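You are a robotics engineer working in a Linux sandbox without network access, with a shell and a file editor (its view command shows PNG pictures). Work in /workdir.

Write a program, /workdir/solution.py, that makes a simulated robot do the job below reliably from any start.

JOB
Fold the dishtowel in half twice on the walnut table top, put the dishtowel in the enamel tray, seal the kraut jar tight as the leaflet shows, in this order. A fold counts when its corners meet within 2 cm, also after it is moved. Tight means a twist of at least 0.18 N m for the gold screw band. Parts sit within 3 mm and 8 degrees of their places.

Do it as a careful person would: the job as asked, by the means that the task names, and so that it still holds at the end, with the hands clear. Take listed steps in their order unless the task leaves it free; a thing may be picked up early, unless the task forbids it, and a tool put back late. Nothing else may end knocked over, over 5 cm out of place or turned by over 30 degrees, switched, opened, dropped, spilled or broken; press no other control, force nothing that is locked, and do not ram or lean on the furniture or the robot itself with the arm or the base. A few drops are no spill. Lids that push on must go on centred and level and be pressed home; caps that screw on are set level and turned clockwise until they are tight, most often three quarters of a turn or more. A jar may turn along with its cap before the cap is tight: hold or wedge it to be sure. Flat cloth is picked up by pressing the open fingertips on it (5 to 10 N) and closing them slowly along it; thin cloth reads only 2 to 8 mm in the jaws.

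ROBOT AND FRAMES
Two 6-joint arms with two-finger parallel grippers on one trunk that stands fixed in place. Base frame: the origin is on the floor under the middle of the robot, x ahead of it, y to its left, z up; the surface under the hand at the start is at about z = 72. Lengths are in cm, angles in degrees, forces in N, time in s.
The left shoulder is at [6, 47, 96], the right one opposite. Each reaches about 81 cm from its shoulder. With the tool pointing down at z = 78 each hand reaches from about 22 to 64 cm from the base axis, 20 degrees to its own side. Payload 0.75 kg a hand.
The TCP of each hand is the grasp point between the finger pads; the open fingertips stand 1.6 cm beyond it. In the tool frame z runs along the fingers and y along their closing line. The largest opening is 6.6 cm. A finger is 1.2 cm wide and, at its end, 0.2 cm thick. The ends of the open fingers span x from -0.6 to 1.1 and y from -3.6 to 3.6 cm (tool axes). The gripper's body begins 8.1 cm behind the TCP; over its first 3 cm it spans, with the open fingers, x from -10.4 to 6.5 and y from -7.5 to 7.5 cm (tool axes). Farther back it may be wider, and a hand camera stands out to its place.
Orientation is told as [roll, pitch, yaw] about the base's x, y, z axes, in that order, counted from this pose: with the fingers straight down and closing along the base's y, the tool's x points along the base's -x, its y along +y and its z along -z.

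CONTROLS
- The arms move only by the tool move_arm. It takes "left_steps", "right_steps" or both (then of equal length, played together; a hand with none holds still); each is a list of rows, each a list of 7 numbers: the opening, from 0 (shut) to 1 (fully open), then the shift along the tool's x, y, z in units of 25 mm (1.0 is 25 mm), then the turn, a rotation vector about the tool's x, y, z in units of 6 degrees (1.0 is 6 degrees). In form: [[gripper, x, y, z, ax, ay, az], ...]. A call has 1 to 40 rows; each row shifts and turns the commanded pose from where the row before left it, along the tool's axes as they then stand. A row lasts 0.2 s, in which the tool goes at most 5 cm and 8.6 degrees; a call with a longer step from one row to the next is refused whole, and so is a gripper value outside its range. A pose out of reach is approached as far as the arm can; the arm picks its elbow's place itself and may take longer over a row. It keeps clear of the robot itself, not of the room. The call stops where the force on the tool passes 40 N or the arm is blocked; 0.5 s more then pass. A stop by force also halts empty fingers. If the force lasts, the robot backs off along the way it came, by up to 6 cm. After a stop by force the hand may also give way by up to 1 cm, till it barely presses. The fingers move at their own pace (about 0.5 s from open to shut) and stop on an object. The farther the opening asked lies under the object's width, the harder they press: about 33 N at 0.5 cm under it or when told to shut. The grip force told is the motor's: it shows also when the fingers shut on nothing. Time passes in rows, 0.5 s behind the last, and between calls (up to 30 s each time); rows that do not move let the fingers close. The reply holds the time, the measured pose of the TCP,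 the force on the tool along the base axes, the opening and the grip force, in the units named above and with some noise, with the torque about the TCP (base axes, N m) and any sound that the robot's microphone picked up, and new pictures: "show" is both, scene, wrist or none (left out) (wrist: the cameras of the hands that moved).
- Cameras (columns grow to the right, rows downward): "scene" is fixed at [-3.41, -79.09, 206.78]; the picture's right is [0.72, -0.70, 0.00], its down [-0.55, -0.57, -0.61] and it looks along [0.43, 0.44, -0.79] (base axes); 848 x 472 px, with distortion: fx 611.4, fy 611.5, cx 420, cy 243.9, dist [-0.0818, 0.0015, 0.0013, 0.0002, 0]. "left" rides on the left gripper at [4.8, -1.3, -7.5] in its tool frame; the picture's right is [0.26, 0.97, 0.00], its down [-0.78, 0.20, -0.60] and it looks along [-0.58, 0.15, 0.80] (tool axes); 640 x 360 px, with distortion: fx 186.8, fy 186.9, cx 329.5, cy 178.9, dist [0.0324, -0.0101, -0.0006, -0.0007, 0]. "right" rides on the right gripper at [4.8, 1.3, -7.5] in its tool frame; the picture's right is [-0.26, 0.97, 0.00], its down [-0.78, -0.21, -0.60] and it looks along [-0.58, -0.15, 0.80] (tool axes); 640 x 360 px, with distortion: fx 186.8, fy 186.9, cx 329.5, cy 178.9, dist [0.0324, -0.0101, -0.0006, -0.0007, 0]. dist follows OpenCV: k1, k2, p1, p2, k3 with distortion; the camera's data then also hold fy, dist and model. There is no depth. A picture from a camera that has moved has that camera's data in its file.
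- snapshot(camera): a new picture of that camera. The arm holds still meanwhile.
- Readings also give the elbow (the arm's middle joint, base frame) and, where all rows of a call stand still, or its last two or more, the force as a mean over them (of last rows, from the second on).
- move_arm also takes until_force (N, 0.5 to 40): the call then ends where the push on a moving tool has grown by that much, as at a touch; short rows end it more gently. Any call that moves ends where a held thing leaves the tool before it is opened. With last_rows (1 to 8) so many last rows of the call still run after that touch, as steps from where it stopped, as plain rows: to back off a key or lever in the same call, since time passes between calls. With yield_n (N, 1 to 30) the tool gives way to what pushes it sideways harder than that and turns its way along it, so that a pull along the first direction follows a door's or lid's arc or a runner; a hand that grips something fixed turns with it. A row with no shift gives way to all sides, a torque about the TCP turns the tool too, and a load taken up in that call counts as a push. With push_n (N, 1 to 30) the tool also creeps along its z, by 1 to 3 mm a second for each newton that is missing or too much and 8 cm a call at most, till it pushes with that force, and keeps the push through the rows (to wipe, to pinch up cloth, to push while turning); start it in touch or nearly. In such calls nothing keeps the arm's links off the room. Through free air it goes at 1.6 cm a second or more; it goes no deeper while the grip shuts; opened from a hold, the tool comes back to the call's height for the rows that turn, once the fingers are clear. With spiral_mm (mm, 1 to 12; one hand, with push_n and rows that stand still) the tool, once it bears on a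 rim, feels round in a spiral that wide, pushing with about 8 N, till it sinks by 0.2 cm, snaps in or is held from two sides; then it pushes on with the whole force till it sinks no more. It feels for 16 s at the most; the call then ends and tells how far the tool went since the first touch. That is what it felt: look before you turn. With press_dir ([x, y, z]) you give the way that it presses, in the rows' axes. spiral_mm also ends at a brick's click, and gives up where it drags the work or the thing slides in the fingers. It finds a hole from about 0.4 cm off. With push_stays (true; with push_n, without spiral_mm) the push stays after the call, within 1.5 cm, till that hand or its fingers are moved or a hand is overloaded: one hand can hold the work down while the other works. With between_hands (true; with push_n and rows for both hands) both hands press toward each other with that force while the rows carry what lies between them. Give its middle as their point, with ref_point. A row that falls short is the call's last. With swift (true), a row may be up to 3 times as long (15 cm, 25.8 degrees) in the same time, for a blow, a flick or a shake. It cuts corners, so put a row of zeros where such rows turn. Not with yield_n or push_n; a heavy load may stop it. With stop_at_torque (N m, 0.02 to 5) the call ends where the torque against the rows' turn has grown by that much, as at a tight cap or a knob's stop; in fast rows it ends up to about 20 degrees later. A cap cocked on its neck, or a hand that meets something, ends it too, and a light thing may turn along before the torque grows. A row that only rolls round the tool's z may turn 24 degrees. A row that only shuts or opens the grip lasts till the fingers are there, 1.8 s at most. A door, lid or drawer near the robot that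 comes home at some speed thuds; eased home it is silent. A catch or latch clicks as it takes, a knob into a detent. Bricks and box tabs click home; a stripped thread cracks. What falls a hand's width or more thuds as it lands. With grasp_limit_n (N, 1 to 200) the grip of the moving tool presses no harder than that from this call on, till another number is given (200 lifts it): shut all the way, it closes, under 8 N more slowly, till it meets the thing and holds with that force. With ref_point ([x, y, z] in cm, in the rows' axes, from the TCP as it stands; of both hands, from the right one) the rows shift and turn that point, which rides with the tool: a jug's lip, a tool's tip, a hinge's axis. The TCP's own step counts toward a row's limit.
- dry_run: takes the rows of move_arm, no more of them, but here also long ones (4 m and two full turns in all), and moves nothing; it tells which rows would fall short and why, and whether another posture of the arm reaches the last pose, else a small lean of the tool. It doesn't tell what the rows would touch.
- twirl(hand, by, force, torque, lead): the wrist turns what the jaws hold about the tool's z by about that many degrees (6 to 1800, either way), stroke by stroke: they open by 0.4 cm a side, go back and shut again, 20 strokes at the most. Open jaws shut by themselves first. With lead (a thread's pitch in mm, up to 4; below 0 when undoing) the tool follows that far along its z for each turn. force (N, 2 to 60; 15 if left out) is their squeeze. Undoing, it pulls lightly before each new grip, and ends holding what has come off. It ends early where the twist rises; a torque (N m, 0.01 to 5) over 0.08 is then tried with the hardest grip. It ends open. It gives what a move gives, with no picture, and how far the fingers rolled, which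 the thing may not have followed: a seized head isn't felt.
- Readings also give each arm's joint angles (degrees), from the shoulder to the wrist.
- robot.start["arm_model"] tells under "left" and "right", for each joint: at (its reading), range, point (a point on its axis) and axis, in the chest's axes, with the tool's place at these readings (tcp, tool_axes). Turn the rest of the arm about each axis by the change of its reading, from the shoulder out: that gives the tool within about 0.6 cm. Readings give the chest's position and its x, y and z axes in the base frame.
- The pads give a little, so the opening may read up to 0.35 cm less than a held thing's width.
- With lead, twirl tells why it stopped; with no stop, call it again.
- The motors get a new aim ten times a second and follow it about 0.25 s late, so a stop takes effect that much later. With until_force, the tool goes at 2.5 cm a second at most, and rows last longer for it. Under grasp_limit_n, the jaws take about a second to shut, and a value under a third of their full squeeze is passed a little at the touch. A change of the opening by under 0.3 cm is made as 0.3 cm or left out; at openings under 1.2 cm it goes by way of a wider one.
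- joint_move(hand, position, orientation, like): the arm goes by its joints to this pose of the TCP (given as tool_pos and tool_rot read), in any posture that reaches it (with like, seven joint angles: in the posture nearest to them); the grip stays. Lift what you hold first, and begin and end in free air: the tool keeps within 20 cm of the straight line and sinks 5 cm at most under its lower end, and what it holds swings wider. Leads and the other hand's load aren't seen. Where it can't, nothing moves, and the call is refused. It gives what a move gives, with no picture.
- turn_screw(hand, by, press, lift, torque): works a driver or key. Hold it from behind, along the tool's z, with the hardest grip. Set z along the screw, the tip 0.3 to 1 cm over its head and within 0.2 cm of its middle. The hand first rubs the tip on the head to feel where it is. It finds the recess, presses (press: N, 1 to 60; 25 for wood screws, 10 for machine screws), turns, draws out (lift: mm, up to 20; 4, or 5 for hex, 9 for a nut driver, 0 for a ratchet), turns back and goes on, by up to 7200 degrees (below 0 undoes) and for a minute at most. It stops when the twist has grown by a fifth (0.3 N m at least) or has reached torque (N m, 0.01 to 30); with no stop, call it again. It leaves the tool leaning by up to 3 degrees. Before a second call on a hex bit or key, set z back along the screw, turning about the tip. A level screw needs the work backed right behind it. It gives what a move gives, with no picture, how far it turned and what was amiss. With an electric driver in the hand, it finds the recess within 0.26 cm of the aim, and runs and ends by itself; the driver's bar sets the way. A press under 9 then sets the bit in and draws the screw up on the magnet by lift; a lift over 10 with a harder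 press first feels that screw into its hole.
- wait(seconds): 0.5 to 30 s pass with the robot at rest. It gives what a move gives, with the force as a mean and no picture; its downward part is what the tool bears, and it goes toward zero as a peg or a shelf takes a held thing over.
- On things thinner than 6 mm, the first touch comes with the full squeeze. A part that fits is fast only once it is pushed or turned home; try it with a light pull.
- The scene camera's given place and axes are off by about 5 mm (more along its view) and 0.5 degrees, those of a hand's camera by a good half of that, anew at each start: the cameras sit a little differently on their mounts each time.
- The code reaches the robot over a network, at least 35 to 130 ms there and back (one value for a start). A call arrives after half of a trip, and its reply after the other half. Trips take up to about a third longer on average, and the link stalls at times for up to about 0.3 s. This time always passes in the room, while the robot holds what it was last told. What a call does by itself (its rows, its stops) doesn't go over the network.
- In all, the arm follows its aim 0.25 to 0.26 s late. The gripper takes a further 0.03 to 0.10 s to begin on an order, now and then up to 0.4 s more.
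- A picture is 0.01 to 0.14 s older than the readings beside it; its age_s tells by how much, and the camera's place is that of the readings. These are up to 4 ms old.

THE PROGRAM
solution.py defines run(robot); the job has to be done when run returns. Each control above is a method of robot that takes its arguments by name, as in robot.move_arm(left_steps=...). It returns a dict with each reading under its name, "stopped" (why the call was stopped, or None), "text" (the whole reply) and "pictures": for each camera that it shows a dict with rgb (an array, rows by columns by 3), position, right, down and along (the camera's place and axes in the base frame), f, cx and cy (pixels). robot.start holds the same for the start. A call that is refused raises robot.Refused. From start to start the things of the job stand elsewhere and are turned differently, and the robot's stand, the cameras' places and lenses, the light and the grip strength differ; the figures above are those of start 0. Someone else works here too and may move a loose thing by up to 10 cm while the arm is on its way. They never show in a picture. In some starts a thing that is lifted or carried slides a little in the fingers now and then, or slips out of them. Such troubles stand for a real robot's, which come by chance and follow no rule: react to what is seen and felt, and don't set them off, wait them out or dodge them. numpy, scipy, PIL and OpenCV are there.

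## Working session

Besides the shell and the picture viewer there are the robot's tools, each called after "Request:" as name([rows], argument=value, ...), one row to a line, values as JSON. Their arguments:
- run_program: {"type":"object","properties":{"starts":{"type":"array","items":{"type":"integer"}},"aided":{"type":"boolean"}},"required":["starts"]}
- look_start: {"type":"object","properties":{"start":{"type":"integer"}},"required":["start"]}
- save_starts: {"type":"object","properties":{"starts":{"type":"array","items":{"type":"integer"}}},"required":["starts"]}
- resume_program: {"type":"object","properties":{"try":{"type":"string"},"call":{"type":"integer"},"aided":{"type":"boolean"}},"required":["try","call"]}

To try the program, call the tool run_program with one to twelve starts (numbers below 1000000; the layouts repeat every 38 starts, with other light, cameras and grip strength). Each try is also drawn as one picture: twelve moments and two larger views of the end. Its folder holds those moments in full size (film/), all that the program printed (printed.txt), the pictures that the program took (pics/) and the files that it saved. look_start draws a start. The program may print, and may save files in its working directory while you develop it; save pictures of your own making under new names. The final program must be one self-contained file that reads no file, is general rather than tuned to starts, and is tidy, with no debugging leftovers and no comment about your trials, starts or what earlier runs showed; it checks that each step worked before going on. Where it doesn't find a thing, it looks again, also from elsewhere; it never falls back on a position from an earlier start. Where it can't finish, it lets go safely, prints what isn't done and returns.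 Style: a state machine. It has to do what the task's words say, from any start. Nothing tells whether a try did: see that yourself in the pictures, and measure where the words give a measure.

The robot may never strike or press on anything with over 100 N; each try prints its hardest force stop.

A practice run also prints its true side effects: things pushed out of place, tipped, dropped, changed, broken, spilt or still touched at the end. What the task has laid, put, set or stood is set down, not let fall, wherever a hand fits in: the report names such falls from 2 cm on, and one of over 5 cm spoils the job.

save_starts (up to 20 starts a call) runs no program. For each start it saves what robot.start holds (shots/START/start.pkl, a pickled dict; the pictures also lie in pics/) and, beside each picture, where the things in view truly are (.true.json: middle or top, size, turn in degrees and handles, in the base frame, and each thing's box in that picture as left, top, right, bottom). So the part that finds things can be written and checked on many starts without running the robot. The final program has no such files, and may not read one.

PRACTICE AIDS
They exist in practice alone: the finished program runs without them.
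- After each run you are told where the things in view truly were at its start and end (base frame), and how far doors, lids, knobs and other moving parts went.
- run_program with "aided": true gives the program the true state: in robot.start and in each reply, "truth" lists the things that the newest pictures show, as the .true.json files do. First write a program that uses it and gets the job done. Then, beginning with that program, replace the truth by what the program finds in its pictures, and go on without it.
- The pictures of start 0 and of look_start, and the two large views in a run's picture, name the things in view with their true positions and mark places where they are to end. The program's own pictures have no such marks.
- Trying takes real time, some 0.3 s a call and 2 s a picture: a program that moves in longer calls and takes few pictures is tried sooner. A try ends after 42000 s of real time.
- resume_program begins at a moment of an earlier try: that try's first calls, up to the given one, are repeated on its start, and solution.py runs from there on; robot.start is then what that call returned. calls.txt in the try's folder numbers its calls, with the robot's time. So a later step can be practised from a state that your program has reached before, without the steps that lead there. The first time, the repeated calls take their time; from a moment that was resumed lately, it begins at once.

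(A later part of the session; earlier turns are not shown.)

Request:
run_program(starts=[0,2,3,4,5,6,7,8,11,13,14,44], aided=true)

```text
start 0: the program ran to its end; ended at 104 s after 42 calls; force stops 0; side effects: none; picture: runs/030_start0/film.png
truly, at the start (base frame, cm): dishtowel middle [50.9, -5.1, 72.1], its own corners [[35.7, 15.8, 72.1], [35.7, -24.4, 72.1], [65.5, -25.4, 72.1], [65.4, 14.9, 72.1]], 100% lying open; walnut table top top [64.0, -3.0, 72.0], turned -90.0 degrees; enamel tray top [62.4, -41.7, 72.4], turned -114.0 degrees; kraut jar middle [67.7, 20.4, 77.7], turned 87.0 degrees; stoneware pickle weight middle [48.4, 36.5, 73.0], turned -60.0 degrees; orange jar gasket middle [68.4, 36.6, 74.4], turned -96.0 degrees; white airlock lid middle [50.7, 22.9, 73.0], turned -70.0 degrees; black rubber bung middle [50.1, 29.0, 72.9], turned 98.0 degrees; clear airlock chamber middle [40.1, 34.4, 74.5], turned 155.0 degrees; green airlock bell middle [57.9, 23.4, 73.5], turned -62.0 degrees; gold screw band middle [53.5, 51.2, 72.9], turned 62.0 degrees; red airlock cap middle [41.9, 31.6, 72.8], turned -80.0 degrees
truly, at the end (base frame, cm): dishtowel middle [45.3, -21.6, 73.1], its own corners [[39.4, -13.4, 72.1], [42.0, -12.7, 72.1], [38.5, -10.7, 72.1], [34.6, -17.8, 72.1]], 31% lying open; walnut table top top [64.0, -3.0, 72.0], turned -90.0 degrees; enamel tray top [62.4, -41.7, 72.4], turned -114.0 degrees; kraut jar middle [67.7, 20.4, 77.7], turned 87.0 degrees; stoneware pickle weight middle [48.4, 36.5, 73.0], turned -60.0 degrees; orange jar gasket middle [68.4, 36.6, 74.4], turned -96.0 degrees; white airlock lid middle [50.7, 22.9, 73.0], turned -70.0 degrees; black rubber bung middle [50.1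, 29.0, 72.9], turned 98.0 degrees; clear airlock chamber middle [40.1, 34.4, 74.5], turned 155.0 degrees; green airlock bell middle [57.9, 23.4, 73.5], turned -62.0 degrees; gold screw band middle [53.5, 51.2, 72.9], turned 62.0 degrees; red airlock cap middle [41.9, 31.6, 72.8], turned -80.0 degrees; airlock parts board middle [62.5, 37.3, 73.5], turned -96.0 degrees; enamel tray middle [62.4, -41.7, 73.2], turned -114.0 degrees
 a + 0.92 * b, reach, height)
             ~~~~~~~~~~^^^^^^^^^^^^^^^^^^^^^^^^^^^^^^^^^^^^^^^^^^^^^^^^^^^^^^^^^^^^^^^^
  File "solution.py", line 1623, in towel_edge
    raise Trouble("an edge of the towel is not where it should be")
<run_path>.Trouble: an edge of the towel is not where it should be

start 2: the program ran to its end; ended at 156 s after 60 calls; force stops 1, the hardest at 55 N; side effects: none; picture: runs/030_start2/film.png
truly, at the start (base frame, cm): dishtowel middle [43.9, -9.4, 72.1], its own corners [[29.8, 12.3, 72.1], [27.8, -27.9, 72.1], [57.4, -30.4, 72.1], [59.4, 9.8, 72.1]], 100% lying open; walnut table top top [59.0, -8.0, 72.0], turned -90.0 degrees; enamel tray top [50.6, -46.4, 72.4], turned -73.0 degrees; kraut jar middle [61.9, 19.6, 77.7], turned -152.0 degrees; stoneware pickle weight middle [36.6, 20.6, 73.0], turned -141.0 degrees; orange jar gasket middle [62.1, 35.1, 74.4], turned -114.0 degrees; white airlock lid middle [34.6, 28.0, 73.0], turned 180.0 degrees; black rubber bung middle [44.6, 16.0, 72.9], turned -178.0 degrees; clear airlock chamber middle [61.9, 41.9, 74.5], turned 108.0 degrees; green airlock bell middle [39.9, 37.5, 73.5], turned 55.0 degrees; gold screw band middle [45.7, 24.5, 72.9], turned -113.0 degrees; red airlock cap middle [29.9, 17.8, 72.8], turned -28.0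 degrees; airlock parts board middle [56.7, 37.5, 73.5], turned -114.0 degrees
truly, at the end (base frame, cm): dishtowel middle [51.1, -45.0, 73.0], its own corners [[43.8, -54.5, 72.5], [42.8, -53.7, 72.5], [42.6, -53.7, 72.8], [46.6, -54.0, 72.5]], 27% lying open; walnut table top top [59.0, -8.0, 72.0], turned -90.0 degrees; enamel tray top [50.6, -46.4, 72.4], turned -73.0 degrees; kraut jar middle [61.9, 19.6, 77.7], turned -152.0 degrees; stoneware pickle weight middle [36.6, 20.6, 73.0], turned -141.0 degrees; orange jar gasket middle [62.1, 35.1, 74.4], turned -114.0 degrees; white airlock lid middle [34.6, 28.0, 73.0], turned 180.0 degrees; black rubber bung middle [44.6, 16.0, 72.9], turned -178.0 degrees; clear airlock chamber middle [61.9, 41.9, 74.5], turned 108.0 degrees; green airlock bell middle [39.9, 37.5, 73.5], turned 55.0 degrees; gold screw band middle [45.7, 24.5, 72.9], turned -113.0 degrees; red airlock cap middle [29.9, 17.8, 72.8], turned -28.0 degrees; enamel tray middle [50.6, -46.4, 73.2], turned -73.0 degrees; airlock parts board middle [56.7, 37.5, 73.5], turned -114.0 degrees

start 3: the program ran to its end; ended at 150 s after 60 calls; force stops 0; side effects: none; picture: runs/030_start3/film.png
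truly, at the start (base frame, cm): dishtowel middle [45.9, -0.1, 72.1], its own corners [[30.7, 20.8, 72.1], [30.7, -19.4, 72.1], [60.5, -20.4, 72.1], [60.4, 19.9, 72.1]], 100% lying open; walnut table top top [59.0, 2.0, 72.0], turned -90.0 degrees; enamel tray top [50.7, -34.0, 72.4], turned -96.0 degrees; kraut jar middle [51.0, 30.5, 77.7], turned 166.0 degrees; stoneware pickle weight middle [61.9, 26.5, 73.0], turned 3.0 degrees; orange jar gasket middle [57.7, 45.5, 74.4], turned -96.0 degrees; white airlock lid middle [37.8, 30.6, 73.0], turned 128.0 degrees; black rubber bung middle [65.6, 43.7, 72.9], turned 84.0 degrees; clear airlock chamber middle [51.9, 51.9, 74.5], turned 129.0 degrees; green airlock bell middle [69.7, 31.0, 73.5], turned -70.0 degrees; gold screw band middle [33.9, 46.8, 72.9], turned -153.0 degrees; red airlock cap middle [29.0, 31.0, 72.8], turned -39.0 degrees; airlock parts board middle [51.7, 46.2, 73.5], turned -96.0 degrees; enamel tray middle [50.7, -34.0, 73.2], turned -96.0 degrees
truly, at the end (base frame, cm): dishtowel middle [48.4, -33.8, 73.0], its own corners [[40.2, -40.0, 72.6], [37.1, -38.4, 75.4], [37.1, -39.8, 73.7], [41.5, -39.4, 72.5]], 29% lying open; walnut table top top [59.0, 2.0, 72.0], turned -90.0 degrees; enamel tray top [50.7, -34.0, 72.4], turned -96.0 degrees; kraut jar middle [51.0, 30.5, 77.7], turned 166.0 degrees; stoneware pickle weight middle [61.9, 26.5, 73.0], turned 3.0 degrees; orange jar gasket middle [57.7, 45.5, 74.4], turned -96.0 degrees; white airlock lid middle [37.8, 30.6, 73.0], turned 128.0 degrees; black rubber bung middle [65.6, 43.7, 72.9], turned 84.0 degrees; clear airlock chamber middle [51.9, 51.9, 74.5], turned 129.0 degrees; green airlock bell middle [69.7, 31.0, 73.5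], turned -70.0 degrees; gold screw band middle [33.9, 46.8, 72.9], turned -153.0 degrees; red airlock cap middle [29.0, 31.0, 72.8], turned -39.0 degrees; enamel tray middle [50.7, -34.0, 73.2], turned -96.0 degrees; airlock parts board middle [51.7, 46.2, 73.5], turned -96.0 degrees
 a + 0.92 * b, reach, height)
             ~~~~~~~~~~^^^^^^^^^^^^^^^^^^^^^^^^^^^^^^^^^^^^^^^^^^^^^^^^^^^^^^^^^^^^^^^^
  File "solution.py", line 1623, in towel_edge
    raise Trouble("an edge of the towel is not where it should be")
<run_path>.Trouble: an edge of the towel is not where it should be

start 4: the program ran to its end; ended at 139 s after 55 calls; force stops 0; side effects: none; picture: runs/030_start4/film.png
truly, at the start (base frame, cm): dishtowel middle [45.9, -0.1, 72.1], its own corners [[30.7, 20.8, 72.1], [30.7, -19.4, 72.1], [60.5, -20.4, 72.1], [60.4, 19.9, 72.1]], 100% lying open; walnut table top top [59.0, 2.0, 72.0], turned -90.0 degrees; enamel tray top [53.2, -38.2, 72.4], turned -89.0 degrees; kraut jar middle [56.6, 25.5, 77.7], turned -81.0 degrees; stoneware pickle weight middle [52.5, 33.8, 73.0], turned -3.0 degrees; orange jar gasket middle [54.8, 43.5, 74.4], turned -103.0 degrees; white airlock lid middle [45.5, 31.3, 73.0], turned -146.0 degrees; black rubber bung middle [62.1, 48.4, 72.9], turned -80.0 degrees; clear airlock chamber middle [25.9, 31.7, 74.5], turned 35.0 degrees; green airlock bell middle [66.7, 26.1, 73.5], turned 24.0 degrees; gold screw band middle [35.3, 25.6, 72.9], turned -27.0 degrees; red airlock cap middle [34.6, 40.8, 72.8], turned 49.0 degrees; airlock parts board middle [49.0, 44.8, 73.5], turned -103.0 degrees
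truly, at the end (base frame, cm): dishtowel middle [54.1, -37.8, 73.0], its own corners [[44.3, -44.2, 72.5], [43.1, -43.4, 72.5], [43.2, -43.9, 72.7], [45.8, -42.8, 72.5]], 26% lying open; walnut table top top [59.0, 2.0, 72.0], turned -90.0 degrees; enamel tray top [53.2, -38.2, 72.4], turned -89.0 degrees; kraut jar middle [56.6, 25.5, 77.7], turned -81.0 degrees; stoneware pickle weight middle [52.5, 33.8, 73.0], turned -3.0 degrees; orange jar gasket middle [54.8, 43.5, 74.4], turned -103.0 degrees; white airlock lid middle [45.5, 31.3, 73.0], turned -146.0 degrees; black rubber bung middle [62.1, 48.4, 72.9], turned -80.0 degrees; clear airlock chamber middle [25.9, 31.7, 74.5], turned 35.0 degrees; green airlock bell middle [66.7, 26.1, 73.5], turned 24.0 degrees; gold screw band middle [35.3, 25.6, 72.9], turned -27.0 degrees; red airlock cap middle [34.6, 40.8, 72.8], turned 49.0 degrees; enamel tray middle [53.2, -38.2, 73.2], turned -89.0 degrees; airlock parts board middle [49.0, 44.8, 73.5], turned -103.0 degrees

start 5: the program ran to its end; ended at 135 s after 54 calls; force stops 1, the hardest at 52 N; side effects: none; picture: runs/030_start5/film.png
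truly, at the start (base frame, cm): dishtowel middle [44.2, -0.2, 72.1], its own corners [[28.0, 20.0, 72.1], [29.8, -20.1, 72.1], [59.5, -19.8, 72.1], [57.7, 20.4, 72.1]], 100% lying open; walnut table top top [59.0, 2.0, 72.0], turned -90.0 degrees; kraut jar middle [52.9, 33.0, 77.7], turned -90.0 degrees; stoneware pickle weight middle [45.3, 54.7, 73.0], turned -55.0 degrees; orange jar gasket middle [56.5, 43.0, 74.4], turned -90.0 degrees; white airlock lid middle [66.5, 47.4, 73.0], turned -114.0 degrees; black rubber bung middle [51.9, 49.0, 72.9], turned -23.0 degrees; clear airlock chamber middle [37.5, 26.7, 74.5], turned 41.0 degrees; green airlock bell middle [72.1, 30.7, 73.5], turned 37.0 degrees; gold screw band middle [28.6, 36.0, 72.9], turned 167.0 degrees; red airlock cap middle [40.9, 24.5, 72.8], turned 122.0 degrees; airlock parts board middle [50.5, 43.0, 73.5], turned -90.0 degrees; kraut jar leaflet middle [75.6, -0.2, 85.3], turned -83.0 degrees
truly, at the end (base frame, cm): dishtowel middle [57.1, -37.8, 72.9], its own corners [[47.1, -43.9, 72.5], [46.1, -43.4, 72.6], [45.9, -43.6, 72.8], [49.3, -43.7, 72.5]], 27% lying open; walnut table top top [59.0, 2.0, 72.0], turned -90.0 degrees; enamel tray top [56.0, -38.0, 72.4], turned -95.0 degrees; kraut jar middle [52.9, 33.0, 77.7], turned -90.0 degrees; stoneware pickle weight middle [45.3, 54.7, 73.0], turned -55.0 degrees; orange jar gasket middle [56.5, 43.0, 74.4], turned -90.0 degrees; white airlock lid middle [66.5, 47.4, 73.0], turned -114.0 degrees; black rubber bung middle [51.9, 49.0, 72.9], turned -23.0 degrees; clear airlock chamber middle [37.5, 26.7, 74.5], turned 41.0 degrees; green airlock bell middle [72.1, 30.7, 73.5], turned 37.0 degrees; gold screw band middle [28.6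, 36.0, 72.9], turned 167.0 degrees; red airlock cap middle [40.9, 24.5, 72.8], turned 122.0 degrees; enamel tray middle [56.0, -38.0, 73.2], turned -95.0 degrees; airlock parts board middle [50.5, 43.0, 73.5], turned -90.0 degrees

start 6: the program ran to its end; ended at 96 s after 39 calls; force stops 0; side effects: none; picture: runs/030_start6/film.png
truly, at the start (base frame, cm): dishtowel middle [46.9, -5.9, 72.1], its own corners [[30.7, 14.3, 72.1], [32.5, -25.8, 72.1], [62.2, -25.6, 72.1], [60.4, 14.6, 72.1]], 100% lying open; walnut table top top [59.0, -3.0, 72.0], turned -90.0 degrees; enamel tray top [43.9, -43.5, 72.4], turned -79.0 degrees; kraut jar middle [60.3, 21.4, 77.7], turned -77.0 degrees; stoneware pickle weight middle [38.5, 21.3, 73.0], turned -180.0 degrees; orange jar gasket middle [56.0, 38.3, 74.4], turned -87.0 degrees; white airlock lid middle [49.0, 20.5, 73.0], turned -34.0 degrees; black rubber bung middle [44.9, 28.9, 72.9], turned 150.0 degrees; clear airlock chamber middle [33.4, 28.0, 74.5], turned -162.0 degrees; green airlock bell middle [51.1, 46.0, 73.5], turned 124.0 degrees; gold screw band middle [31.7, 35.8, 72.9], turned 151.0 degrees; red airlock cap middle [64.4, 34.2, 72.8], turned 137.0 degrees; airlock parts board middle [50.0, 38.0, 73.5], turned -87.0 degrees
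truly, at the end (base frame, cm): dishtowel middle [39.4, -11.7, 72.7], its own corners [[31.0, -4.3, 72.1], [36.9, -1.5, 72.1], [31.9, -1.1, 72.1], [31.3, -6.1, 72.1]], 29% lying open; walnut table top top [59.0, -3.0, 72.0], turned -90.0 degrees; enamel tray top [43.9, -43.5, 72.4], turned -79.0 degrees; kraut jar middle [60.3, 21.4, 77.7], turned -77.0 degrees; stoneware pickle weight middle [38.5, 21.3, 73.0], turned -180.0 degrees; orange jar gasket middle [56.0, 38.3, 74.4], turned -87.0 degrees; white airlock lid middle [49.0, 20.5, 73.0], turned -34.0 degrees; clear airlock chamber middle [33.4, 28.0, 74.5], turned -162.0 degrees; green airlock bell middle [51.1, 46.0, 73.5], turned 124.0 degrees; gold screw band middle [31.7, 35.8, 72.9], turned 151.0 degrees; red airlock cap middle [64.4, 34.2, 72.8], turned 137.0 degrees; airlock parts board middle [50.0, 38.0, 73.5], turned -87.0 degrees; enamel tray middle [43.9, -43.5, 73.2], turned -79.0 degrees
 a + 0.92 * b, reach, height)
             ~~~~~~~~~~^^^^^^^^^^^^^^^^^^^^^^^^^^^^^^^^^^^^^^^^^^^^^^^^^^^^^^^^^^^^^^^^
  File "solution.py", line 1623, in towel_edge
    raise Trouble("an edge of the towel is not where it should be")
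<run_path>.Trouble: an edge of the towel is not where it should be

start 7: the program ran to its end; ended at 142 s after 54 calls; force stops 1, the hardest at 48 N; side effects: none; picture: runs/030_start7/film.png
truly, at the start (base frame, cm): dishtowel middle [43.4, 0.2, 72.1], its own corners [[28.6, 21.4, 72.1], [27.9, -18.8, 72.1], [57.6, -20.4, 72.1], [58.2, 19.9, 72.1]], 100% lying open; walnut table top top [59.0, 2.0, 72.0], turned -90.0 degrees; enamel tray top [50.2, -39.2, 72.4], turned -117.0 degrees; kraut jar middle [49.4, 30.0, 77.7], turned -2.0 degrees; stoneware pickle weight middle [69.2, 40.2, 73.0], turned -7.0 degrees; orange jar gasket middle [56.4, 45.1, 74.4], turned -78.0 degrees; white airlock lid middle [38.8, 27.2, 73.0], turned -108.0 degrees; black rubber bung middle [53.3, 35.7, 73.1], turned 38.0 degrees; clear airlock chamber middle [31.0, 42.7, 74.5], turned 58.0 degrees; green airlock bell middle [27.3, 33.3, 73.5], turned 139.0 degrees; gold screw band middle [28.1, 26.1, 72.9], turned -152.0 degrees; red airlock cap middle [67.7, 29.9, 72.8], turned 64.0 degrees; airlock parts board middle [50.5, 43.9, 73.5], turned -78.0 degrees; enamel tray middle [50.2, -39.2, 73.2], turned -117.0 degrees
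truly, at the end (base frame, cm): dishtowel middle [50.3, -39.8, 72.9], its own corners [[38.8, -42.7, 72.5], [39.3, -39.8, 73.6], [37.7, -40.4, 74.2], [41.3, -43.2, 72.5]], 29% lying open; walnut table top top [59.0, 2.0, 72.0], turned -90.0 degrees; enamel tray top [50.2, -39.2, 72.4], turned -117.0 degrees; kraut jar middle [49.4, 30.0, 77.7], turned -2.0 degrees; stoneware pickle weight middle [69.2, 40.2, 73.0], turned -7.0 degrees; orange jar gasket middle [56.4, 45.1, 74.4], turned -78.0 degrees; white airlock lid middle [38.8, 27.2, 73.0], turned -108.0 degrees; clear airlock chamber middle [31.0, 42.7, 74.5], turned 58.0 degrees; green airlock bell middle [27.3, 33.3, 73.5], turned 139.0 degrees; gold screw band middle [28.1, 26.1, 72.9], turned -152.0 degrees; red airlock cap middle [67.7, 29.9, 72.8], turned 64.0 degrees; enamel tray middle [50.2, -39.2, 73.2], turned -117.0 degrees; airlock parts board middle [50.5, 43.9, 73.5], turned -78.0 degrees

start 8: the program ran to its end; ended at 110 s after 44 calls; force stops 0; side effects: none; picture: runs/030_start8/film.png
truly, at the start (base frame, cm): dishtowel middle [49.3, -11.0, 72.1], its own corners [[34.2, 10.0, 72.1], [34.0, -30.2, 72.1], [63.7, -31.4, 72.1], [63.9, 8.9, 72.1]], 100% lying open; walnut table top top [59.0, -8.0, 72.0], turned -90.0 degrees; enamel tray top [54.5, -47.2, 72.4], turned -83.0 degrees; kraut jar middle [61.6, 20.3, 77.7], turned -163.0 degrees; stoneware pickle weight middle [46.2, 12.3, 73.0], turned 179.0 degrees; orange jar gasket middle [55.8, 32.6, 74.4], turned -105.0 degrees; white airlock lid middle [42.7, 21.4, 73.0], turned 8.0 degrees; black rubber bung middle [63.4, 37.8, 72.9], turned -95.0 degrees; clear airlock chamber middle [50.7, 22.5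, 74.5], turned -55.0 degrees; green airlock bell middle [37.1, 28.3, 73.5], turned 4.0 degrees; gold screw band middle [31.1, 16.8, 72.9], turned 168.0 degrees; red airlock cap middle [28.7, 33.8, 72.8], turned 116.0 degrees; airlock parts board middle [50.0, 34.1, 73.5], turned -105.0 degrees
truly, at the end (base frame, cm): dishtowel middle [38.6, -14.3, 72.8], its own corners [[29.8, -5.5, 72.2], [39.1, -6.4, 72.4], [31.8, -4.7, 72.3], [30.5, -6.7, 72.1]], 27% lying open; walnut table top top [59.0, -8.0, 72.0], turned -90.0 degrees; enamel tray top [54.5, -47.2, 72.4], turned -83.0 degrees; kraut jar middle [61.6, 20.3, 77.7], turned -163.0 degrees; stoneware pickle weight middle [46.2, 12.3, 73.0], turned 179.0 degrees; orange jar gasket middle [55.8, 32.6, 74.4], turned -105.0 degrees; white airlock lid middle [42.7, 21.4, 73.0], turned 8.0 degrees; black rubber bung middle [63.4, 37.8, 72.9], turned -95.0 degrees; clear airlock chamber middle [50.7, 22.5, 74.5], turned -55.0 degrees; gold screw band middle [31.1, 16.8, 72.9], turned 168.0 degrees; red airlock cap middle [28.7, 33.8, 72.8], turned 116.0 degrees; airlock parts board middle [50.0, 34.1, 73.5], turned -105.0 degrees
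 a + 0.92 * b, reach, height)
             ~~~~~~~~~~^^^^^^^^^^^^^^^^^^^^^^^^^^^^^^^^^^^^^^^^^^^^^^^^^^^^^^^^^^^^^^^^
  File "solution.py", line 1623, in towel_edge
    raise Trouble("an edge of the towel is not where it should be")
<run_path>.Trouble: an edge of the towel is not where it should be

start 11: the program ran to its end; ended at 164 s after 60 calls; force stops 0; side effects: none; picture: runs/030_start11/film.png
truly, at the start (base frame, cm): dishtowel middle [40.9, -5.1, 72.1], its own corners [[25.7, 15.8, 72.1], [25.7, -24.4, 72.1], [55.5, -25.4, 72.1], [55.4, 14.9, 72.1]], 100% lying open; walnut table top top [54.0, -3.0, 72.0], turned -90.0 degrees; enamel tray top [53.4, -42.0, 72.4], turned -64.0 degrees; kraut jar middle [50.2, 23.0, 77.7], turned -82.0 degrees; stoneware pickle weight middle [34.5, 34.6, 73.0], turned -134.0 degrees; orange jar gasket middle [59.2, 39.2, 74.4], turned -124.0 degrees; white airlock lid middle [30.5, 24.7, 73.0], turned 24.0 degrees; black rubber bung middle [32.7, 16.5, 72.9], turned 171.0 degrees; clear airlock chamber middle [44.3, 17.7, 73.6], turned 1.0 degrees; green airlock bell middle [60.6, 24.2, 73.5], turned -45.0 degrees; gold screw band middle [36.4, 43.7, 72.9], turned 162.0 degrees; red airlock cap middle [37.3, 21.2, 72.8], turned 2.0 degrees; kraut jar leaflet middle [74.2, -0.6, 85.3], turned -94.0 degrees; airlock parts board middle [54.3, 42.5, 73.5], turned -124.0 degrees
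truly, at the end (base frame, cm): dishtowel middle [54.6, -42.0, 72.9], its own corners [[48.4, -52.7, 72.5], [47.0, -50.8, 72.7], [47.3, -51.8, 73.2], [49.9, -51.2, 72.5]], 29% lying open; walnut table top top [54.0, -3.0, 72.0], turned -90.0 degrees; enamel tray top [53.4, -42.0, 72.4], turned -64.0 degrees; kraut jar middle [50.2, 23.0, 77.7], turned -82.0 degrees; stoneware pickle weight middle [34.5, 34.6, 73.0], turned -134.0 degrees; orange jar gasket middle [59.2, 39.2, 74.4], turned -124.0 degrees; white airlock lid middle [30.5, 24.7, 73.0], turned 24.0 degrees; black rubber bung middle [32.7, 16.4, 73.0], turned 171.0 degrees; clear airlock chamber middle [44.3, 17.7, 73.6], turned 1.0 degrees; green airlock bell middle [60.6, 24.2, 73.5], turned -45.0 degrees; gold screw band middle [36.4, 43.7, 72.9], turned 162.0 degrees; red airlock cap middle [37.3, 21.2, 72.8], turned 2.0 degrees; enamel tray middle [53.4, -42.0, 73.2], turned -64.0 degrees; airlock parts board middle [54.3, 42.5, 73.5], turned -124.0 degrees

start 13: the program ran to its end; ended at 143 s after 61 calls; force stops 0; side effects: none; picture: runs/030_start13/film.png
truly, at the start (base frame, cm): dishtowel middle [41.0, -5.1, 72.1], its own corners [[25.7, 15.8, 72.1], [25.8, -24.4, 72.1], [55.5, -25.4, 72.1], [55.4, 14.9, 72.1]], 100% lying open; walnut table top top [54.0, -3.0, 72.0], turned -90.0 degrees; kraut jar middle [50.3, 21.0, 77.7], turned -96.0 degrees; stoneware pickle weight middle [53.9, 29.7, 73.0], turned -98.0 degrees; orange jar gasket middle [62.3, 44.4, 74.4], turned -69.0 degrees; white airlock lid middle [38.5, 21.5, 73.0], turned -90.0 degrees; black rubber bung middle [42.5, 16.4, 72.9], turned 11.0 degrees; clear airlock chamber middle [36.3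, 45.3, 74.5], turned -61.0 degrees; green airlock bell middle [23.6, 38.3, 73.5], turned -63.0 degrees; gold screw band middle [28.8, 21.1, 72.9], turned -162.0 degrees; red airlock cap middle [37.4, 34.6, 72.8], turned -117.0 degrees; airlock parts board middle [56.7, 42.3, 73.5], turned -69.0 degrees
truly, at the end (base frame, cm): dishtowel middle [44.2, -43.4, 73.4], its own corners [[35.7, -49.1, 72.6], [37.1, -37.6, 72.5], [32.5, -47.8, 74.6], [37.2, -48.4, 72.5]], 29% lying open; walnut table top top [54.0, -3.0, 72.0], turned -90.0 degrees; enamel tray top [46.4, -44.2, 72.4], turned -101.0 degrees; kraut jar middle [50.3, 21.0, 77.7], turned -96.0 degrees; stoneware pickle weight middle [53.9, 29.7, 73.0], turned -98.0 degrees; orange jar gasket middle [62.3, 44.4, 74.4], turned -69.0 degrees; white airlock lid middle [38.5, 21.5, 73.0], turned -90.0 degrees; black rubber bung middle [42.5, 16.4, 72.9], turned 11.0 degrees; clear airlock chamber middle [36.3, 45.3, 74.5], turned -61.0 degrees; green airlock bell middle [23.6, 38.3, 73.5], turned -63.0 degrees; gold screw band middle [28.8, 21.1, 72.9], turned -162.0 degrees; red airlock cap middle [37.4, 34.6, 72.8], turned -117.0 degrees; enamel tray middle [46.4, -44.2, 73.2], turned -101.0 degrees; airlock parts board middle [56.7, 42.3, 73.5], turned -69.0 degrees
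 a + 0.92 * b, reach, height)
             ~~~~~~~~~~^^^^^^^^^^^^^^^^^^^^^^^^^^^^^^^^^^^^^^^^^^^^^^^^^^^^^^^^^^^^^^^^
  File "solution.py", line 1623, in towel_edge
    raise Trouble("an edge of the towel is not where it should be")
<run_path>.Trouble: an edge of the towel is not where it should be

start 14: the program ran to its end; ended at 98 s after 40 calls; force stops 0; side effects: none; picture: runs/030_start14/film.png
truly, at the start (base frame, cm): dishtowel middle [47.4, -1.5, 72.1], its own corners [[32.1, 19.4, 72.1], [32.1, -20.8, 72.1], [61.8, -21.8, 72.1], [61.8, 18.4, 72.1]], 100% lying open; walnut table top top [59.0, 2.0, 72.0], turned -90.0 degrees; enamel tray top [54.0, -38.2, 72.4], turned -117.0 degrees; kraut jar middle [50.1, 29.1, 77.7], turned -71.0 degrees; stoneware pickle weight middle [67.7, 33.8, 73.0], turned -110.0 degrees; orange jar gasket middle [56.5, 43.0, 74.4], turned -90.0 degrees; white airlock lid middle [60.8, 32.5, 73.0], turned 98.0 degrees; black rubber bung middle [62.9, 40.4, 72.9], turned -159.0 degrees; clear airlock chamber middle [26.3, 29.6, 74.5], turned 118.0 degrees; green airlock bell middle [36.7, 33.7, 73.5], turned 156.0 degrees; gold screw band middle [55.5, 55.7, 72.9], turned -122.0 degrees; red airlock cap middle [37.7, 24.5, 72.8], turned -49.0 degrees; airlock parts board middle [50.5, 43.0, 73.5], turned -90.0 degrees
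truly, at the end (base frame, cm): dishtowel middle [38.8, -16.6, 73.1], its own corners [[30.8, -8.2, 72.2], [40.1, -10.3, 72.5], [35.1, -8.7, 72.4], [31.2, -9.3, 72.1]], 25% lying open; walnut table top top [59.0, 2.0, 72.0], turned -90.0 degrees; enamel tray top [54.0, -38.2, 72.4], turned -117.0 degrees; kraut jar middle [50.1, 29.1, 77.7], turned -71.0 degrees; stoneware pickle weight middle [67.7, 33.8, 73.0], turned -110.0 degrees; orange jar gasket middle [56.5, 43.0, 74.4], turned -90.0 degrees; white airlock lid middle [60.8, 32.5, 73.0], turned 98.0 degrees; black rubber bung middle [62.9, 40.4, 72.9], turned -159.0 degrees; clear airlock chamber middle [26.3, 29.6, 74.5], turned 118.0 degrees; green airlock bell middle [36.7, 33.7, 73.5], turned 156.0 degrees; gold screw band middle [55.5, 55.7, 72.9], turned -122.0 degrees; red airlock cap middle [37.7, 24.5, 72.8], turned -49.0 degrees; airlock parts board middle [50.5, 43.0, 73.5], turned -90.0 degrees; enamel tray middle [54.0, -38.2, 73.2], turned -117.0 degrees
 a + 0.92 * b, reach, height)
             ~~~~~~~~~~^^^^^^^^^^^^^^^^^^^^^^^^^^^^^^^^^^^^^^^^^^^^^^^^^^^^^^^^^^^^^^^^
  File "solution.py", line 1623, in towel_edge
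    raise Trouble("an edge of the towel is not where it should be")
<run_path>.Trouble: an edge of the towel is not where it should be

start 44: the program ran to its end; ended at 97 s after 39 calls; force stops 0; side effects: none; picture: runs/030_start44/film.png
truly, at the start (base frame, cm): dishtowel middle [46.9, -5.9, 72.1], its own corners [[30.7, 14.3, 72.1], [32.5, -25.8, 72.1], [62.2, -25.5, 72.1], [60.4, 14.7, 72.1]], 100% lying open; walnut table top top [59.0, -3.0, 72.0], turned -90.0 degrees; enamel tray top [43.9, -43.5, 72.4], turned -79.0 degrees; kraut jar middle [60.2, 21.4, 77.7], turned -77.0 degrees; stoneware pickle weight middle [38.5, 21.4, 73.0], turned -180.0 degrees; orange jar gasket middle [55.9, 38.3, 74.4], turned -87.0 degrees; white airlock lid middle [48.9, 20.6, 73.0], turned -34.0 degrees; black rubber bung middle [44.9, 28.9, 72.9], turned 150.0 degrees; clear airlock chamber middle [33.4, 28.0, 74.5], turned -161.0 degrees; green airlock bell middle [51.1, 46.1, 73.5], turned 124.0 degrees; gold screw band middle [31.7, 35.8, 72.9], turned 151.0 degrees; red airlock cap middle [64.4, 34.2, 72.8], turned 137.0 degrees; airlock parts board middle [49.9, 38.0, 73.5], turned -87.0 degrees
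truly, at the end (base frame, cm): dishtowel middle [41.7, -15.3, 72.9], its own corners [[32.1, -9.1, 72.1], [39.2, -7.6, 72.2], [37.5, -6.9, 72.1], [32.7, -10.6, 72.1]], 28% lying open; walnut table top top [59.0, -3.0, 72.0], turned -90.0 degrees; enamel tray top [43.9, -43.5, 72.4], turned -79.0 degrees; kraut jar middle [60.2, 21.4, 77.7], turned -77.0 degrees; stoneware pickle weight middle [38.5, 21.4, 73.0], turned -180.0 degrees; orange jar gasket middle [55.9, 38.3, 74.4], turned -87.0 degrees; white airlock lid middle [48.9, 20.6, 73.0], turned -34.0 degrees; black rubber bung middle [44.9, 28.9, 72.9], turned 150.0 degrees; clear airlock chamber middle [33.4, 28.0, 74.5], turned -161.0 degrees; green airlock bell middle [51.1, 46.1, 73.5], turned 124.0 degrees; gold screw band middle [31.7, 35.8, 72.9], turned 151.0 degrees; red airlock cap middle [64.4, 34.2, 72.8], turned 137.0 degrees; airlock parts board middle [49.9, 38.0, 73.5], turned -87.0 degrees; enamel tray middle [43.9, -43.5, 73.2], turned -79.0 degrees
 a + 0.92 * b, reach, height)
             ~~~~~~~~~~^^^^^^^^^^^^^^^^^^^^^^^^^^^^^^^^^^^^^^^^^^^^^^^^^^^^^^^^^^^^^^^^
  File "solution.py", line 1623, in towel_edge
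    raise Trouble("an edge of the towel is not where it should be")
<run_path>.Trouble: an edge of the towel is not where it should be
```

```bash
cd /workdir; for s in 0 2 3 4 5 6; do echo == $s; grep -v "^ \|Traceback\|^$\|strip \|run_path" runs/030_start$s/log.txt | cut -c1-170; done
```

```text
== 0
[0 t0] (33, 4, 35, 0, 8, 2.4)
[6 t13] flat err [ 0.21 -0.47] -0.3 39.7 30.0
[19 t48] laid [7.1 3.5] c0(+22.9,+0.9,0.1) c3(+18.9,+6.8,0.1) c2(-19.6,+7.0,0.1) c1(-16.1,+7.4,0.2)
[21 t50] pin 0 38
[23 t55] pinned [6.8 3.4] c0(+22.5,+0.9,0.1) c3(+18.9,+6.7,0.1) c2(-19.9,+6.8,0.1) c1(-16.5,+7.3,0.3)
[27 t65] slid [6.8 3.3] c0(+22.5,+0.7,0.1) c3(+19.0,+6.5,0.1) c2(-17.0,+10.7,0.1) c1(-13.7,+10.4,0.2)
[27 t65] PERCEPTION right_end an edge of the towel is not where it should be
[27 t65] right corner err 22.75 27.95
[28 t67] grip 11.299999999999997 -2.3250000000000006 0.42
[30 t69] gripped [6.7 3.4] c0(+22.2,-0.5,0.1) c3(+19.2,+5.5,0.1) c2(-18.3,+10.9,0.1) c1(-14.9,+10.7,0.2)
[33 t81] dragged REL c0(+1.5,-3.0) c3(-1.5,+2.9) c2(-39.3,+3.6) c1(-36.5,+4.2) max 42.0 z [0.1, 0.1, 7.8, 6.7] top 90.0 m [37.8, -12.6] w 0.23
[33 t81] left corner err -2.49 2.82 heading 85.2
[34 t85] landing [ 49.82 -11.34   0.  ] 72.15338514228915 -20
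[36 t90] falling REL c0(+2.1,-2.6) c3(-2.1,+2.6) c2(-4.3,+0.8) c1(-1.6,-4.5) max 11.5 z [0.1, 0.1, 9.0, 5.3] top 89.4 m [37.2, -15.7] w 0.23
[38 t94] landed REL c0(+2.2,-2.5) c3(-2.2,+2.4) c2(+4.7,-1.9) c1(+2.9,-5.1) max 9.1 z [0.1, 0.1, 0.1, 0.1] top 76.8 m [37.0, -15.6] w 0.23
[42 t104] packet REL c0(+2.8,-1.6) c3(-2.8,+1.6) c2(+5.1,+0.1) c1(+4.3,-3.9) max 9.0 z [0.1, 0.1, 0.1, 0.1] top 76.4 m [37.0, -15.6] w 6.6
== 2
[0 t0] (45, 6.5, 35, 0, 8, 2.4)
[6 t13] flat err [-0.19 -0.9 ] -1.4 39.9 29.9
[17 t42] laid [2.  0.8] c0(+21.2,+7.7,0.1) c3(+19.2,+7.5,0.1) c2(-19.4,+6.4,0.1) c1(-18.8,+6.7,0.2)
[19 t45] pin 0 38
[21 t50] pinned [1.8 0.7] c0(+20.8,+7.5,0.1) c3(+19.0,+7.2,0.1) c2(-19.8,+6.2,0.1) c1(-19.1,+6.4,0.2)
[25 t60] slid [1.8 0.6] c0(+20.9,+7.3,0.1) c3(+19.1,+7.1,0.1) c2(-18.2,+8.8,0.1) c1(-17.6,+8.8,0.2)
[25 t60] PERCEPTION right_end an edge of the towel is not where it should be
[25 t60] right corner err 27.6 26.7
[26 t63] grip 9.55 0.24999999999999845 0.27
[28 t65] gripped [1.8 0.6] c0(+20.9,+7.3,0.1) c3(+19.1,+7.1,0.1) c2(-19.1,+7.9,0.1) c1(-18.4,+7.8,0.3)
[31 t77] dragged REL c0(+0.9,+0.1) c3(-0.8,-0.1) c2(-36.7,-3.5) c1(-35.5,-3.1) max 39.4 z [0.1, 0.1, 11.6, 11.7] top 89.6 m [29.3, -11.6] w 0.24
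[31 t77] left corner err -0.05 0.56 heading 90.1
[32 t81] landing [ 38.83 -11.78   0.  ] 85.19354067816636 29
[34 t85] falling REL c0(+0.8,+0.1) c3(-0.8,-0.1) c2(-4.0,-4.7) c1(-3.9,-5.9) max 11.9 z [0.1, 0.1, 9.8, 8.9] top 87.4 m [29.3, -11.6] w 0.24
[36 t89] landed REL c0(+0.8,+0.1) c3(-0.8,-0.1) c2(+2.5,-1.5) c1(+2.2,-1.7) max 3.6 z [0.1, 0.1, 0.7, 0.3] top 75.5 m [29.4, -11.2] w 0.24
[40 t99] packet REL c0(+0.8,+0.2) c3(-0.8,-0.2) c2(+2.4,-1.0) c1(+2.4,-1.2) max 3.4 z [0.1, 0.1, 0.2, 0.1] top 74.5 m [29.4, -11.2] w 6.57
[40 t99] fitted [ 36.24 -19.5 ] 92 20.7 14.7 corners at [9.68 5.9 ] [[30.6, -8.8, 72.2], [29.0, -29.7, 73.3], [44.1, -29.6, 73.1], [45.0, -9.0, 72.5]]
[40 t99] shove 1
[45 t115] packet REL c0(+0.9,+0.1) c3(-0.9,-0.1) c2(+2.3,-1.2) c1(+2.2,-1.5) max 3.4 z [0.1, 0.1, 0.2, 0.1] top 74.5 m [29.2, -9.6] w 6.57
[45 t115] fitted [ 36.02 -17.89] 90 20.6 14.7 corners at [9.52 6.15] [[30.3, -7.2, 72.2], [28.8, -28.1, 73.3], [43.8, -27.9, 73.1], [44.8, -7.5, 72.5]]
[48 t123]    STOP stopped in row 8 (right hand): the force on the tool passed its limit at 55 N (the readings are from after the stop); the commanded pose is now the me
[49 t123] scooped REL c0(+0.9,+0.1) c3(-0.9,-0.1) c2(+2.3,-1.1) c1(+2.2,-1.4) max 3.4 z [0.1, 0.1, 0.2, 0.1] top 74.5 m [29.2, -9.6] w 5.94
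[51 t128] taken REL c0(+0.9,+0.1) c3(-0.9,-0.1) c2(+1.2,-1.2) c1(+1.5,-1.4) max 2.7 z [0.1, 0.1, 0.3, 0.2] top 74.7 m [29.2, -8.4] w 0.66
[54 t137] hanging REL c0(+0.0,+0.1) c3(-0.0,-0.1) c2(+1.9,+0.8) c1(+1.7,+0.3) max 2.2 z [4.5, 5.6, 5.2, 4.8] top 97.8 m [38.4, -55.3] w 0.33
[56 t142] down REL c0(-0.2,+1.4) c3(+0.2,-1.4) c2(+0.6,+2.5) c1(+0.6,+2.3) max 3.9 z [0.5, 0.5, 0.8, 0.5] top 76.8 m [45.6, -54.2] w 0.39
[60 t156] packet REL c0(+1.4,-0.1) c3(-1.4,+0.1) c2(+2.3,-1.2) c1(+2.2,-1.2) max 4.0 z [0.5, 0.5, 0.8, 0.5] top 76.0 m [45.2, -54.2] w 6.6
[60 t156] fitted [ 50.03 -45.36] -162 19.8 14.3 corners at [8.41 6.36] [[39.0, -39.7, 72.5], [43.8, -54.5, 72.5], [63.2, -47.8, 73.3], [58.5, -36.0, 73.1]]
== 3
[0 t0] (33, 4, 35, 0, 8, 2.4)
[6 t13] flat err [ 0.32 -0.27] -2.1 40.0 29.0
[16 t41] laid [2.1 0.7] c0(+20.7,+7.2,0.1) c3(+18.6,+7.2,0.1) c2(-20.0,+6.7,0.1) c1(-19.4,+7.1,0.2)
[18 t44] pin 0 38
[20 t48] pinned [1.8 0.7] c0(+20.4,+7.2,0.1) c3(+18.6,+7.0,0.1) c2(-20.1,+6.6,0.1) c1(-19.5,+6.9,0.2)
[24 t58] slid [1.8 0.5] c0(+20.4,+7.2,0.1) c3(+18.6,+6.9,0.1) c2(-17.1,+10.4,0.1) c1(-16.6,+10.4,0.2)
[24 t58] PERCEPTION right_end an edge of the towel is not where it should be
[24 t58] right corner err 13.25 23.6
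[25 t60] grip 11.149999999999999 -0.8250000000000007 0.3
[27 t62] gripped [1.8 2.9] c0(+20.5,+4.5,0.1) c3(+18.7,+4.6,0.1) c2(-19.9,+9.7,0.1) c1(-17.8,+11.7,-0.4)
[30 t73] dragged REL c0(+0.7,+0.1) c3(-0.7,-0.0) c2(-37.8,-2.9) c1(-37.7,-0.8) max 39.1 z [0.1, 0.1, 6.3, 6.5] top 90.2 m [30.4, -2.3] w 0.22
[30 t73] left corner err 0.68 0.47 heading 85.4
[31 t76] landing [41.64 -2.39  0.  ] 77.37626018136247 -20
[33 t81] falling REL c0(+0.8,+0.2) c3(-0.8,-0.1) c2(-2.2,-6.0) c1(-1.4,-6.2) max 8.2 z [0.1, 0.1, 4.5, 4.3] top 89.1 m [29.8, -5.0] w 0.22
[35 t84] landed REL c0(+0.7,+0.2) c3(-0.7,-0.2) c2(+0.6,-7.0) c1(+0.5,-9.6) max 9.8 z [0.1, 0.1, 0.4, 0.2] top 77.0 m [30.0, -4.5] w 0.22
[39 t96] packet REL c0(+0.6,+0.3) c3(-0.6,-0.3) c2(+2.0,-6.8) c1(+2.3,-9.1) max 9.6 z [0.1, 0.1, 0.4, 0.3] top 76.6 m [29.9, -4.8] w 6.59
[39 t96] fitted [ 37.73 -12.7 ] 97 16.5 14.7 corners at [8.48 2.7 ] [[29.7, -4.1, 72.1], [31.0, -22.1, 72.1], [45.8, -20.3, 72.8], [40.4, 0.9, 74.3]]
[39 t96] shove 9
[44 t113] packet REL c0(+0.7,+0.1) c3(-0.7,-0.1) c2(-0.5,-7.1) c1(-0.9,-9.4) max 9.6 z [0.1, 0.1, 0.4, 0.4] top 75.6 m [28.9, 4.9] w 6.59
[44 t113] fitted [36.57 -3.08] 95 16.5 14.9 corners at [8.42 2.78] [[28.7, 5.6, 72.1], [29.7, -12.4, 72.1], [44.5, -11.1, 72.6], [39.8, 10.6, 73.6]]
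[49 t122] scooped REL c0(+0.7,+0.1) c3(-0.7,-0.1) c2(-0.2,-7.1) c1(-0.8,-9.4) max 9.6 z [0.1, 0.1, 0.4, 0.3] top 75.6 m [29.0, 5.5] w 6.02
[51 t125] taken REL c0(+0.7,+0.1) c3(-0.7,-0.1) c2(-0.0,-7.0) c1(-0.5,-9.4) max 9.6 z [0.1, 0.1, 0.4, 0.3] top 75.8 m [28.8, 5.3] w 0.42
[54 t134] hanging REL c0(-0.3,+0.5) c3(+0.3,-0.5) c2(+3.2,+4.2) c1(+4.7,+4.6) max 7.7 z [3.2, 3.8, 0.4, 0.1] top 93.6 m [39.2, -39.3] w 0.3
[56 t138] down REL c0(-0.2,+0.7) c3(+0.2,-0.7) c2(+0.2,+3.8) c1(+1.9,+4.6) max 6.5 z [0.6, 0.5, 2.4, 3.8] top 76.5 m [40.9, -39.7] w 0.3
[60 t150] packet REL c0(+0.6,+0.4) c3(-0.6,-0.4) c2(+3.7,+0.5) c1(+3.9,-0.9) max 5.4 z [0.6, 0.5, 1.7, 3.4] top 76.7 m [40.8, -39.7] w 6.59
== 4
[0 t0] (42, 4, 35, 0, 8, 2.4)
[6 t14] flat err [ 0.47 -0.41] -1.6 39.9 29.6
[17 t43] laid [1.4 0.8] c0(+21.0,+7.1,0.1) c3(+19.6,+6.9,0.1) c2(-19.9,+6.9,0.1) c1(-19.1,+7.1,0.2)
[19 t46] pin 0 38
[21 t51] pinned [1.3 0.7] c0(+20.8,+7.1,0.2) c3(+19.5,+6.8,0.1) c2(-20.0,+6.8,0.1) c1(-19.3,+6.8,0.3)
[25 t60] slid [1.3 0.6] c0(+20.8,+7.0,0.2) c3(+19.5,+6.7,0.1) c2(-18.9,+8.2,0.1) c1(-18.4,+8.0,0.3)
[25 t60] PERCEPTION right_end an edge of the towel is not where it should be
[25 t60] right corner err 20.05 24.4
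[26 t63] grip 8.850000000000001 0.9749999999999998 0.25
[28 t65] gripped [1.3 0.7] c0(+20.8,+7.0,0.2) c3(+19.5,+6.7,0.1) c2(-19.5,+7.9,0.2) c1(-18.9,+7.5,0.3)
[31 t76] dragged REL c0(+0.5,+0.2) c3(-0.5,-0.2) c2(-36.9,-3.3) c1(-35.5,-3.0) max 39.2 z [0.2, 0.1, 11.5, 12.1] top 89.1 m [26.2, -7.2] w 0.25
[31 t76] left corner err 0.06 0.25 heading 91.0
[32 t80] landing [34.99 -8.08  0.  ] 86.68679828131353 26
[34 t84] falling REL c0(+0.5,+0.2) c3(-0.5,-0.2) c2(-5.4,-2.4) c1(-5.5,-3.3) max 11.7 z [0.2, 0.1, 10.0, 9.2] top 86.9 m [26.2, -7.3] w 0.25
[36 t88] landed REL c0(+0.5,+0.2) c3(-0.5,-0.2) c2(+1.5,-0.9) c1(+1.2,-1.3) max 2.4 z [0.2, 0.1, 1.3, 0.6] top 75.9 m [26.2, -7.0] w 0.25
[40 t101] packet REL c0(+0.5,+0.2) c3(-0.5,-0.2) c2(+1.6,-0.5) c1(+1.3,-0.9) max 2.2 z [0.2, 0.1, 0.5, 0.4] top 74.5 m [26.2, -7.0] w 6.57
[40 t101] fitted [ 33.44 -15.61] 98 20.2 14.7 corners at [10.15  5.44] [[26.8, -5.5, 72.5], [25.6, -25.7, 72.5], [40.8, -25.5, 72.8], [41.3, -5.5, 72.9]]
[44 t110] scooped REL c0(+0.6,+0.1) c3(-0.6,-0.1) c2(+1.4,-0.9) c1(+1.1,-1.2) max 2.2 z [0.2, 0.1, 0.5, 0.4] top 75.1 m [26.1, -6.6] w 5.97
[46 t114] taken REL c0(+0.6,+0.1) c3(-0.6,-0.1) c2(+0.3,-0.6) c1(+0.6,-1.0) max 1.5 z [0.2, 0.1, 0.6, 0.5] top 75.6 m [26.0, -6.6] w 0.46
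[49 t122] hanging REL c0(-1.1,+0.4) c3(+1.1,-0.4) c2(-0.2,+1.7) c1(-0.1,+1.3) max 2.5 z [4.2, 4.7, 5.1, 4.8] top 97.8 m [41.4, -42.9] w 0.3
[51 t127] down REL c0(-0.6,+0.8) c3(+0.6,-0.8) c2(-0.0,+2.0) c1(+0.4,+1.9) max 2.9 z [0.5, 0.5, 0.6, 0.5] top 77.2 m [45.8, -43.6] w 0.3
[55 t139] packet REL c0(+0.8,+0.7) c3(-0.8,-0.7) c2(+1.8,+0.4) c1(+1.9,-0.1) max 2.8 z [0.5, 0.5, 0.7, 0.5] top 75.8 m [45.0, -43.5] w 6.59
[55 t139] fitted [ 53.78 -37.52] 174 19.8 15.1 corners at [9.05 6.97] [[43.2, -43.9, 72.7], [63.4, -45.9, 74.1], [63.8, -31.6, 73.7], [44.2, -29.9, 74.8]]
== 5
[0 t0] (33, 6.5, 35, 12, 8, 2.4)
[6 t14] flat err [-0.28 -0.67] -1.1 39.9 30.2
[16 t40] laid [2.1 0.6] c0(+21.4,+6.6,0.1) c3(+19.3,+6.6,0.1) c2(-19.5,+6.7,0.1) c1(-18.9,+6.7,0.3)
[18 t44] pin 0 38
[20 t48] pinned [1.9 0.8] c0(+21.2,+6.6,0.1) c3(+19.3,+6.5,0.1) c2(-19.7,+6.6,0.1) c1(-19.0,+6.4,0.3)
[24 t58] slid [1.8 0.7] c0(+21.2,+6.6,0.1) c3(+19.4,+6.4,0.1) c2(-18.5,+8.0,0.1) c1(-17.9,+7.8,0.3)
[24 t58] PERCEPTION right_end an edge of the towel is not where it should be
[24 t58] right corner err 20.7 26.1
[25 t61] grip 8.649999999999999 0.5250000000000005 0.24
[27 t63] gripped [1.8 0.7] c0(+21.2,+6.5,0.1) c3(+19.4,+6.4,0.1) c2(-19.0,+7.6,0.1) c1(-18.5,+7.1,0.3)
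[30 t75] dragged REL c0(+0.7,+0.2) c3(-0.7,-0.1) c2(-36.8,-2.4) c1(-35.4,-0.8) max 39.2 z [0.1, 0.1, 11.2, 12.5] top 89.2 m [29.0, -8.0] w 0.24
[30 t75] left corner err -0.08 0.81 heading 89.3
[31 t79] landing [37.55 -8.63  0.  ] 84.77601889647075 29
[33 t83] falling REL c0(+0.7,+0.2) c3(-0.7,-0.2) c2(-4.6,-3.1) c1(-4.1,-6.3) max 12.1 z [0.1, 0.1, 9.9, 9.1] top 87.9 m [28.9, -8.1] w 0.24
[35 t86] landed REL c0(+0.8,+0.1) c3(-0.8,-0.2) c2(+1.8,-0.3) c1(+1.9,-1.1) max 2.9 z [0.2, 0.1, 0.9, 0.5] top 76.5 m [29.0, -7.8] w 0.24
[39 t98] packet REL c0(+0.7,+0.2) c3(-0.7,-0.2) c2(+1.8,+0.1) c1(+2.1,-0.7) max 2.8 z [0.1, 0.1, 0.3, 0.1] top 74.5 m [29.0, -7.9] w 6.6
[39 t98] fitted [ 35.52 -16.26] 93 20.7 14.6 corners at [9.67 5.68] [[29.1, -6.1, 72.3], [28.3, -26.5, 73.0], [43.3, -26.4, 73.1], [43.6, -5.7, 73.3]]
[42 t104]    STOP stopped in row 8 (right hand): the force on the tool passed its limit at 52 N (the readings are from after the stop); the commanded pose is now the me
[43 t104] scooped REL c0(+0.7,+0.1) c3(-0.7,-0.1) c2(+1.8,-0.2) c1(+1.9,-1.0) max 2.8 z [0.1, 0.1, 0.3, 0.1] top 74.5 m [29.0, -7.9] w 6.0
[45 t109] taken REL c0(+0.8,+0.1) c3(-0.8,-0.1) c2(+0.8,-0.2) c1(+1.2,-0.9) max 2.1 z [0.1, 0.1, 0.5, 0.4] top 75.0 m [29.0, -7.6] w 0.74
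[48 t117] hanging REL c0(-0.1,+0.6) c3(+0.1,-0.6) c2(+0.2,+1.2) c1(+0.2,+0.8) max 1.8 z [4.7, 5.7, 5.5, 5.2] top 97.8 m [41.7, -42.8] w 0.32
[50 t123] down REL c0(-0.1,+1.2) c3(+0.1,-1.2) c2(+0.3,+2.4) c1(+0.5,+2.1) max 3.6 z [0.5, 0.5, 0.8, 0.6] top 77.2 m [48.8, -44.0] w 0.32
[54 t135] packet REL c0(+1.1,+0.2) c3(-1.1,-0.2) c2(+2.3,-0.0) c1(+2.1,-0.3) max 3.4 z [0.5, 0.5, 0.8, 0.6] top 75.5 m [48.2, -43.8] w 6.6
[54 t135] fitted [ 55.99 -37.79] 173 20.1 14.6 corners at [8.06 6.95] [[45.9, -43.6, 72.8], [67.0, -45.6, 73.3], [66.7, -31.3, 74.4], [47.2, -29.0, 73.1]]
== 6
[0 t0] (33, 4, 12, 0, 8, 2.4)
[6 t13] flat err [ 0.31 -0.8 ] -0.9 39.9 30.0
[16 t40] laid [2.1 1.3] c0(+21.3,+7.6,0.1) c3(+19.2,+7.5,0.1) c2(-19.6,+6.7,0.1) c1(-18.4,+7.3,0.2)
[18 t43] pin 0 38
[20 t48] pinned [1.9 1.2] c0(+21.0,+7.6,0.1) c3(+19.1,+7.4,0.1) c2(-19.8,+6.6,0.1) c1(-18.7,+7.0,0.2)
[24 t57] slid [1.9 1.1] c0(+21.0,+7.4,0.1) c3(+19.1,+7.2,0.1) c2(-16.9,+10.7,0.1) c1(-15.8,+10.8,0.2)
[24 t57] PERCEPTION right_end an edge of the towel is not where it should be
[24 t57] right corner err 22.55 24.75
[25 t60] grip 11.5 -1.3750000000000013 0.25
[27 t62] gripped [1.9 1.1] c0(+21.1,+6.5,0.1) c3(+19.2,+6.4,0.1) c2(-17.9,+10.6,0.1) c1(-16.8,+10.7,0.2)
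[30 t72] dragged REL c0(+0.9,+0.1) c3(-0.9,-0.1) c2(-37.9,-1.4) c1(-36.9,+0.0) max 39.7 z [0.1, 0.1, 8.5, 8.6] top 90.5 m [31.6, -3.4] w 0.23
[30 t72] left corner err 0.01 0.08 heading 87.0
[31 t76] landing [43.33 -2.65  0.  ] 77.66662664533273 -20
[33 t80] falling REL c0(+0.8,+0.1) c3(-0.8,-0.2) c2(-2.5,-2.1) c1(-1.2,-6.1) max 9.2 z [0.1, 0.1, 8.4, 6.5] top 89.9 m [31.2, -5.2] w 0.23
[35 t84] landed REL c0(+0.9,+0.1) c3(-0.8,-0.1) c2(+4.3,-2.0) c1(+3.6,-6.0) max 7.4 z [0.1, 0.1, 0.1, 0.1] top 76.8 m [31.2, -5.1] w 0.23
[39 t96] packet REL c0(+0.8,+0.3) c3(-0.8,-0.3) c2(+4.2,+0.1) c1(+4.8,-4.8) max 7.2 z [0.1, 0.1, 0.1, 0.1] top 75.6 m [31.2, -5.2] w 6.6
```

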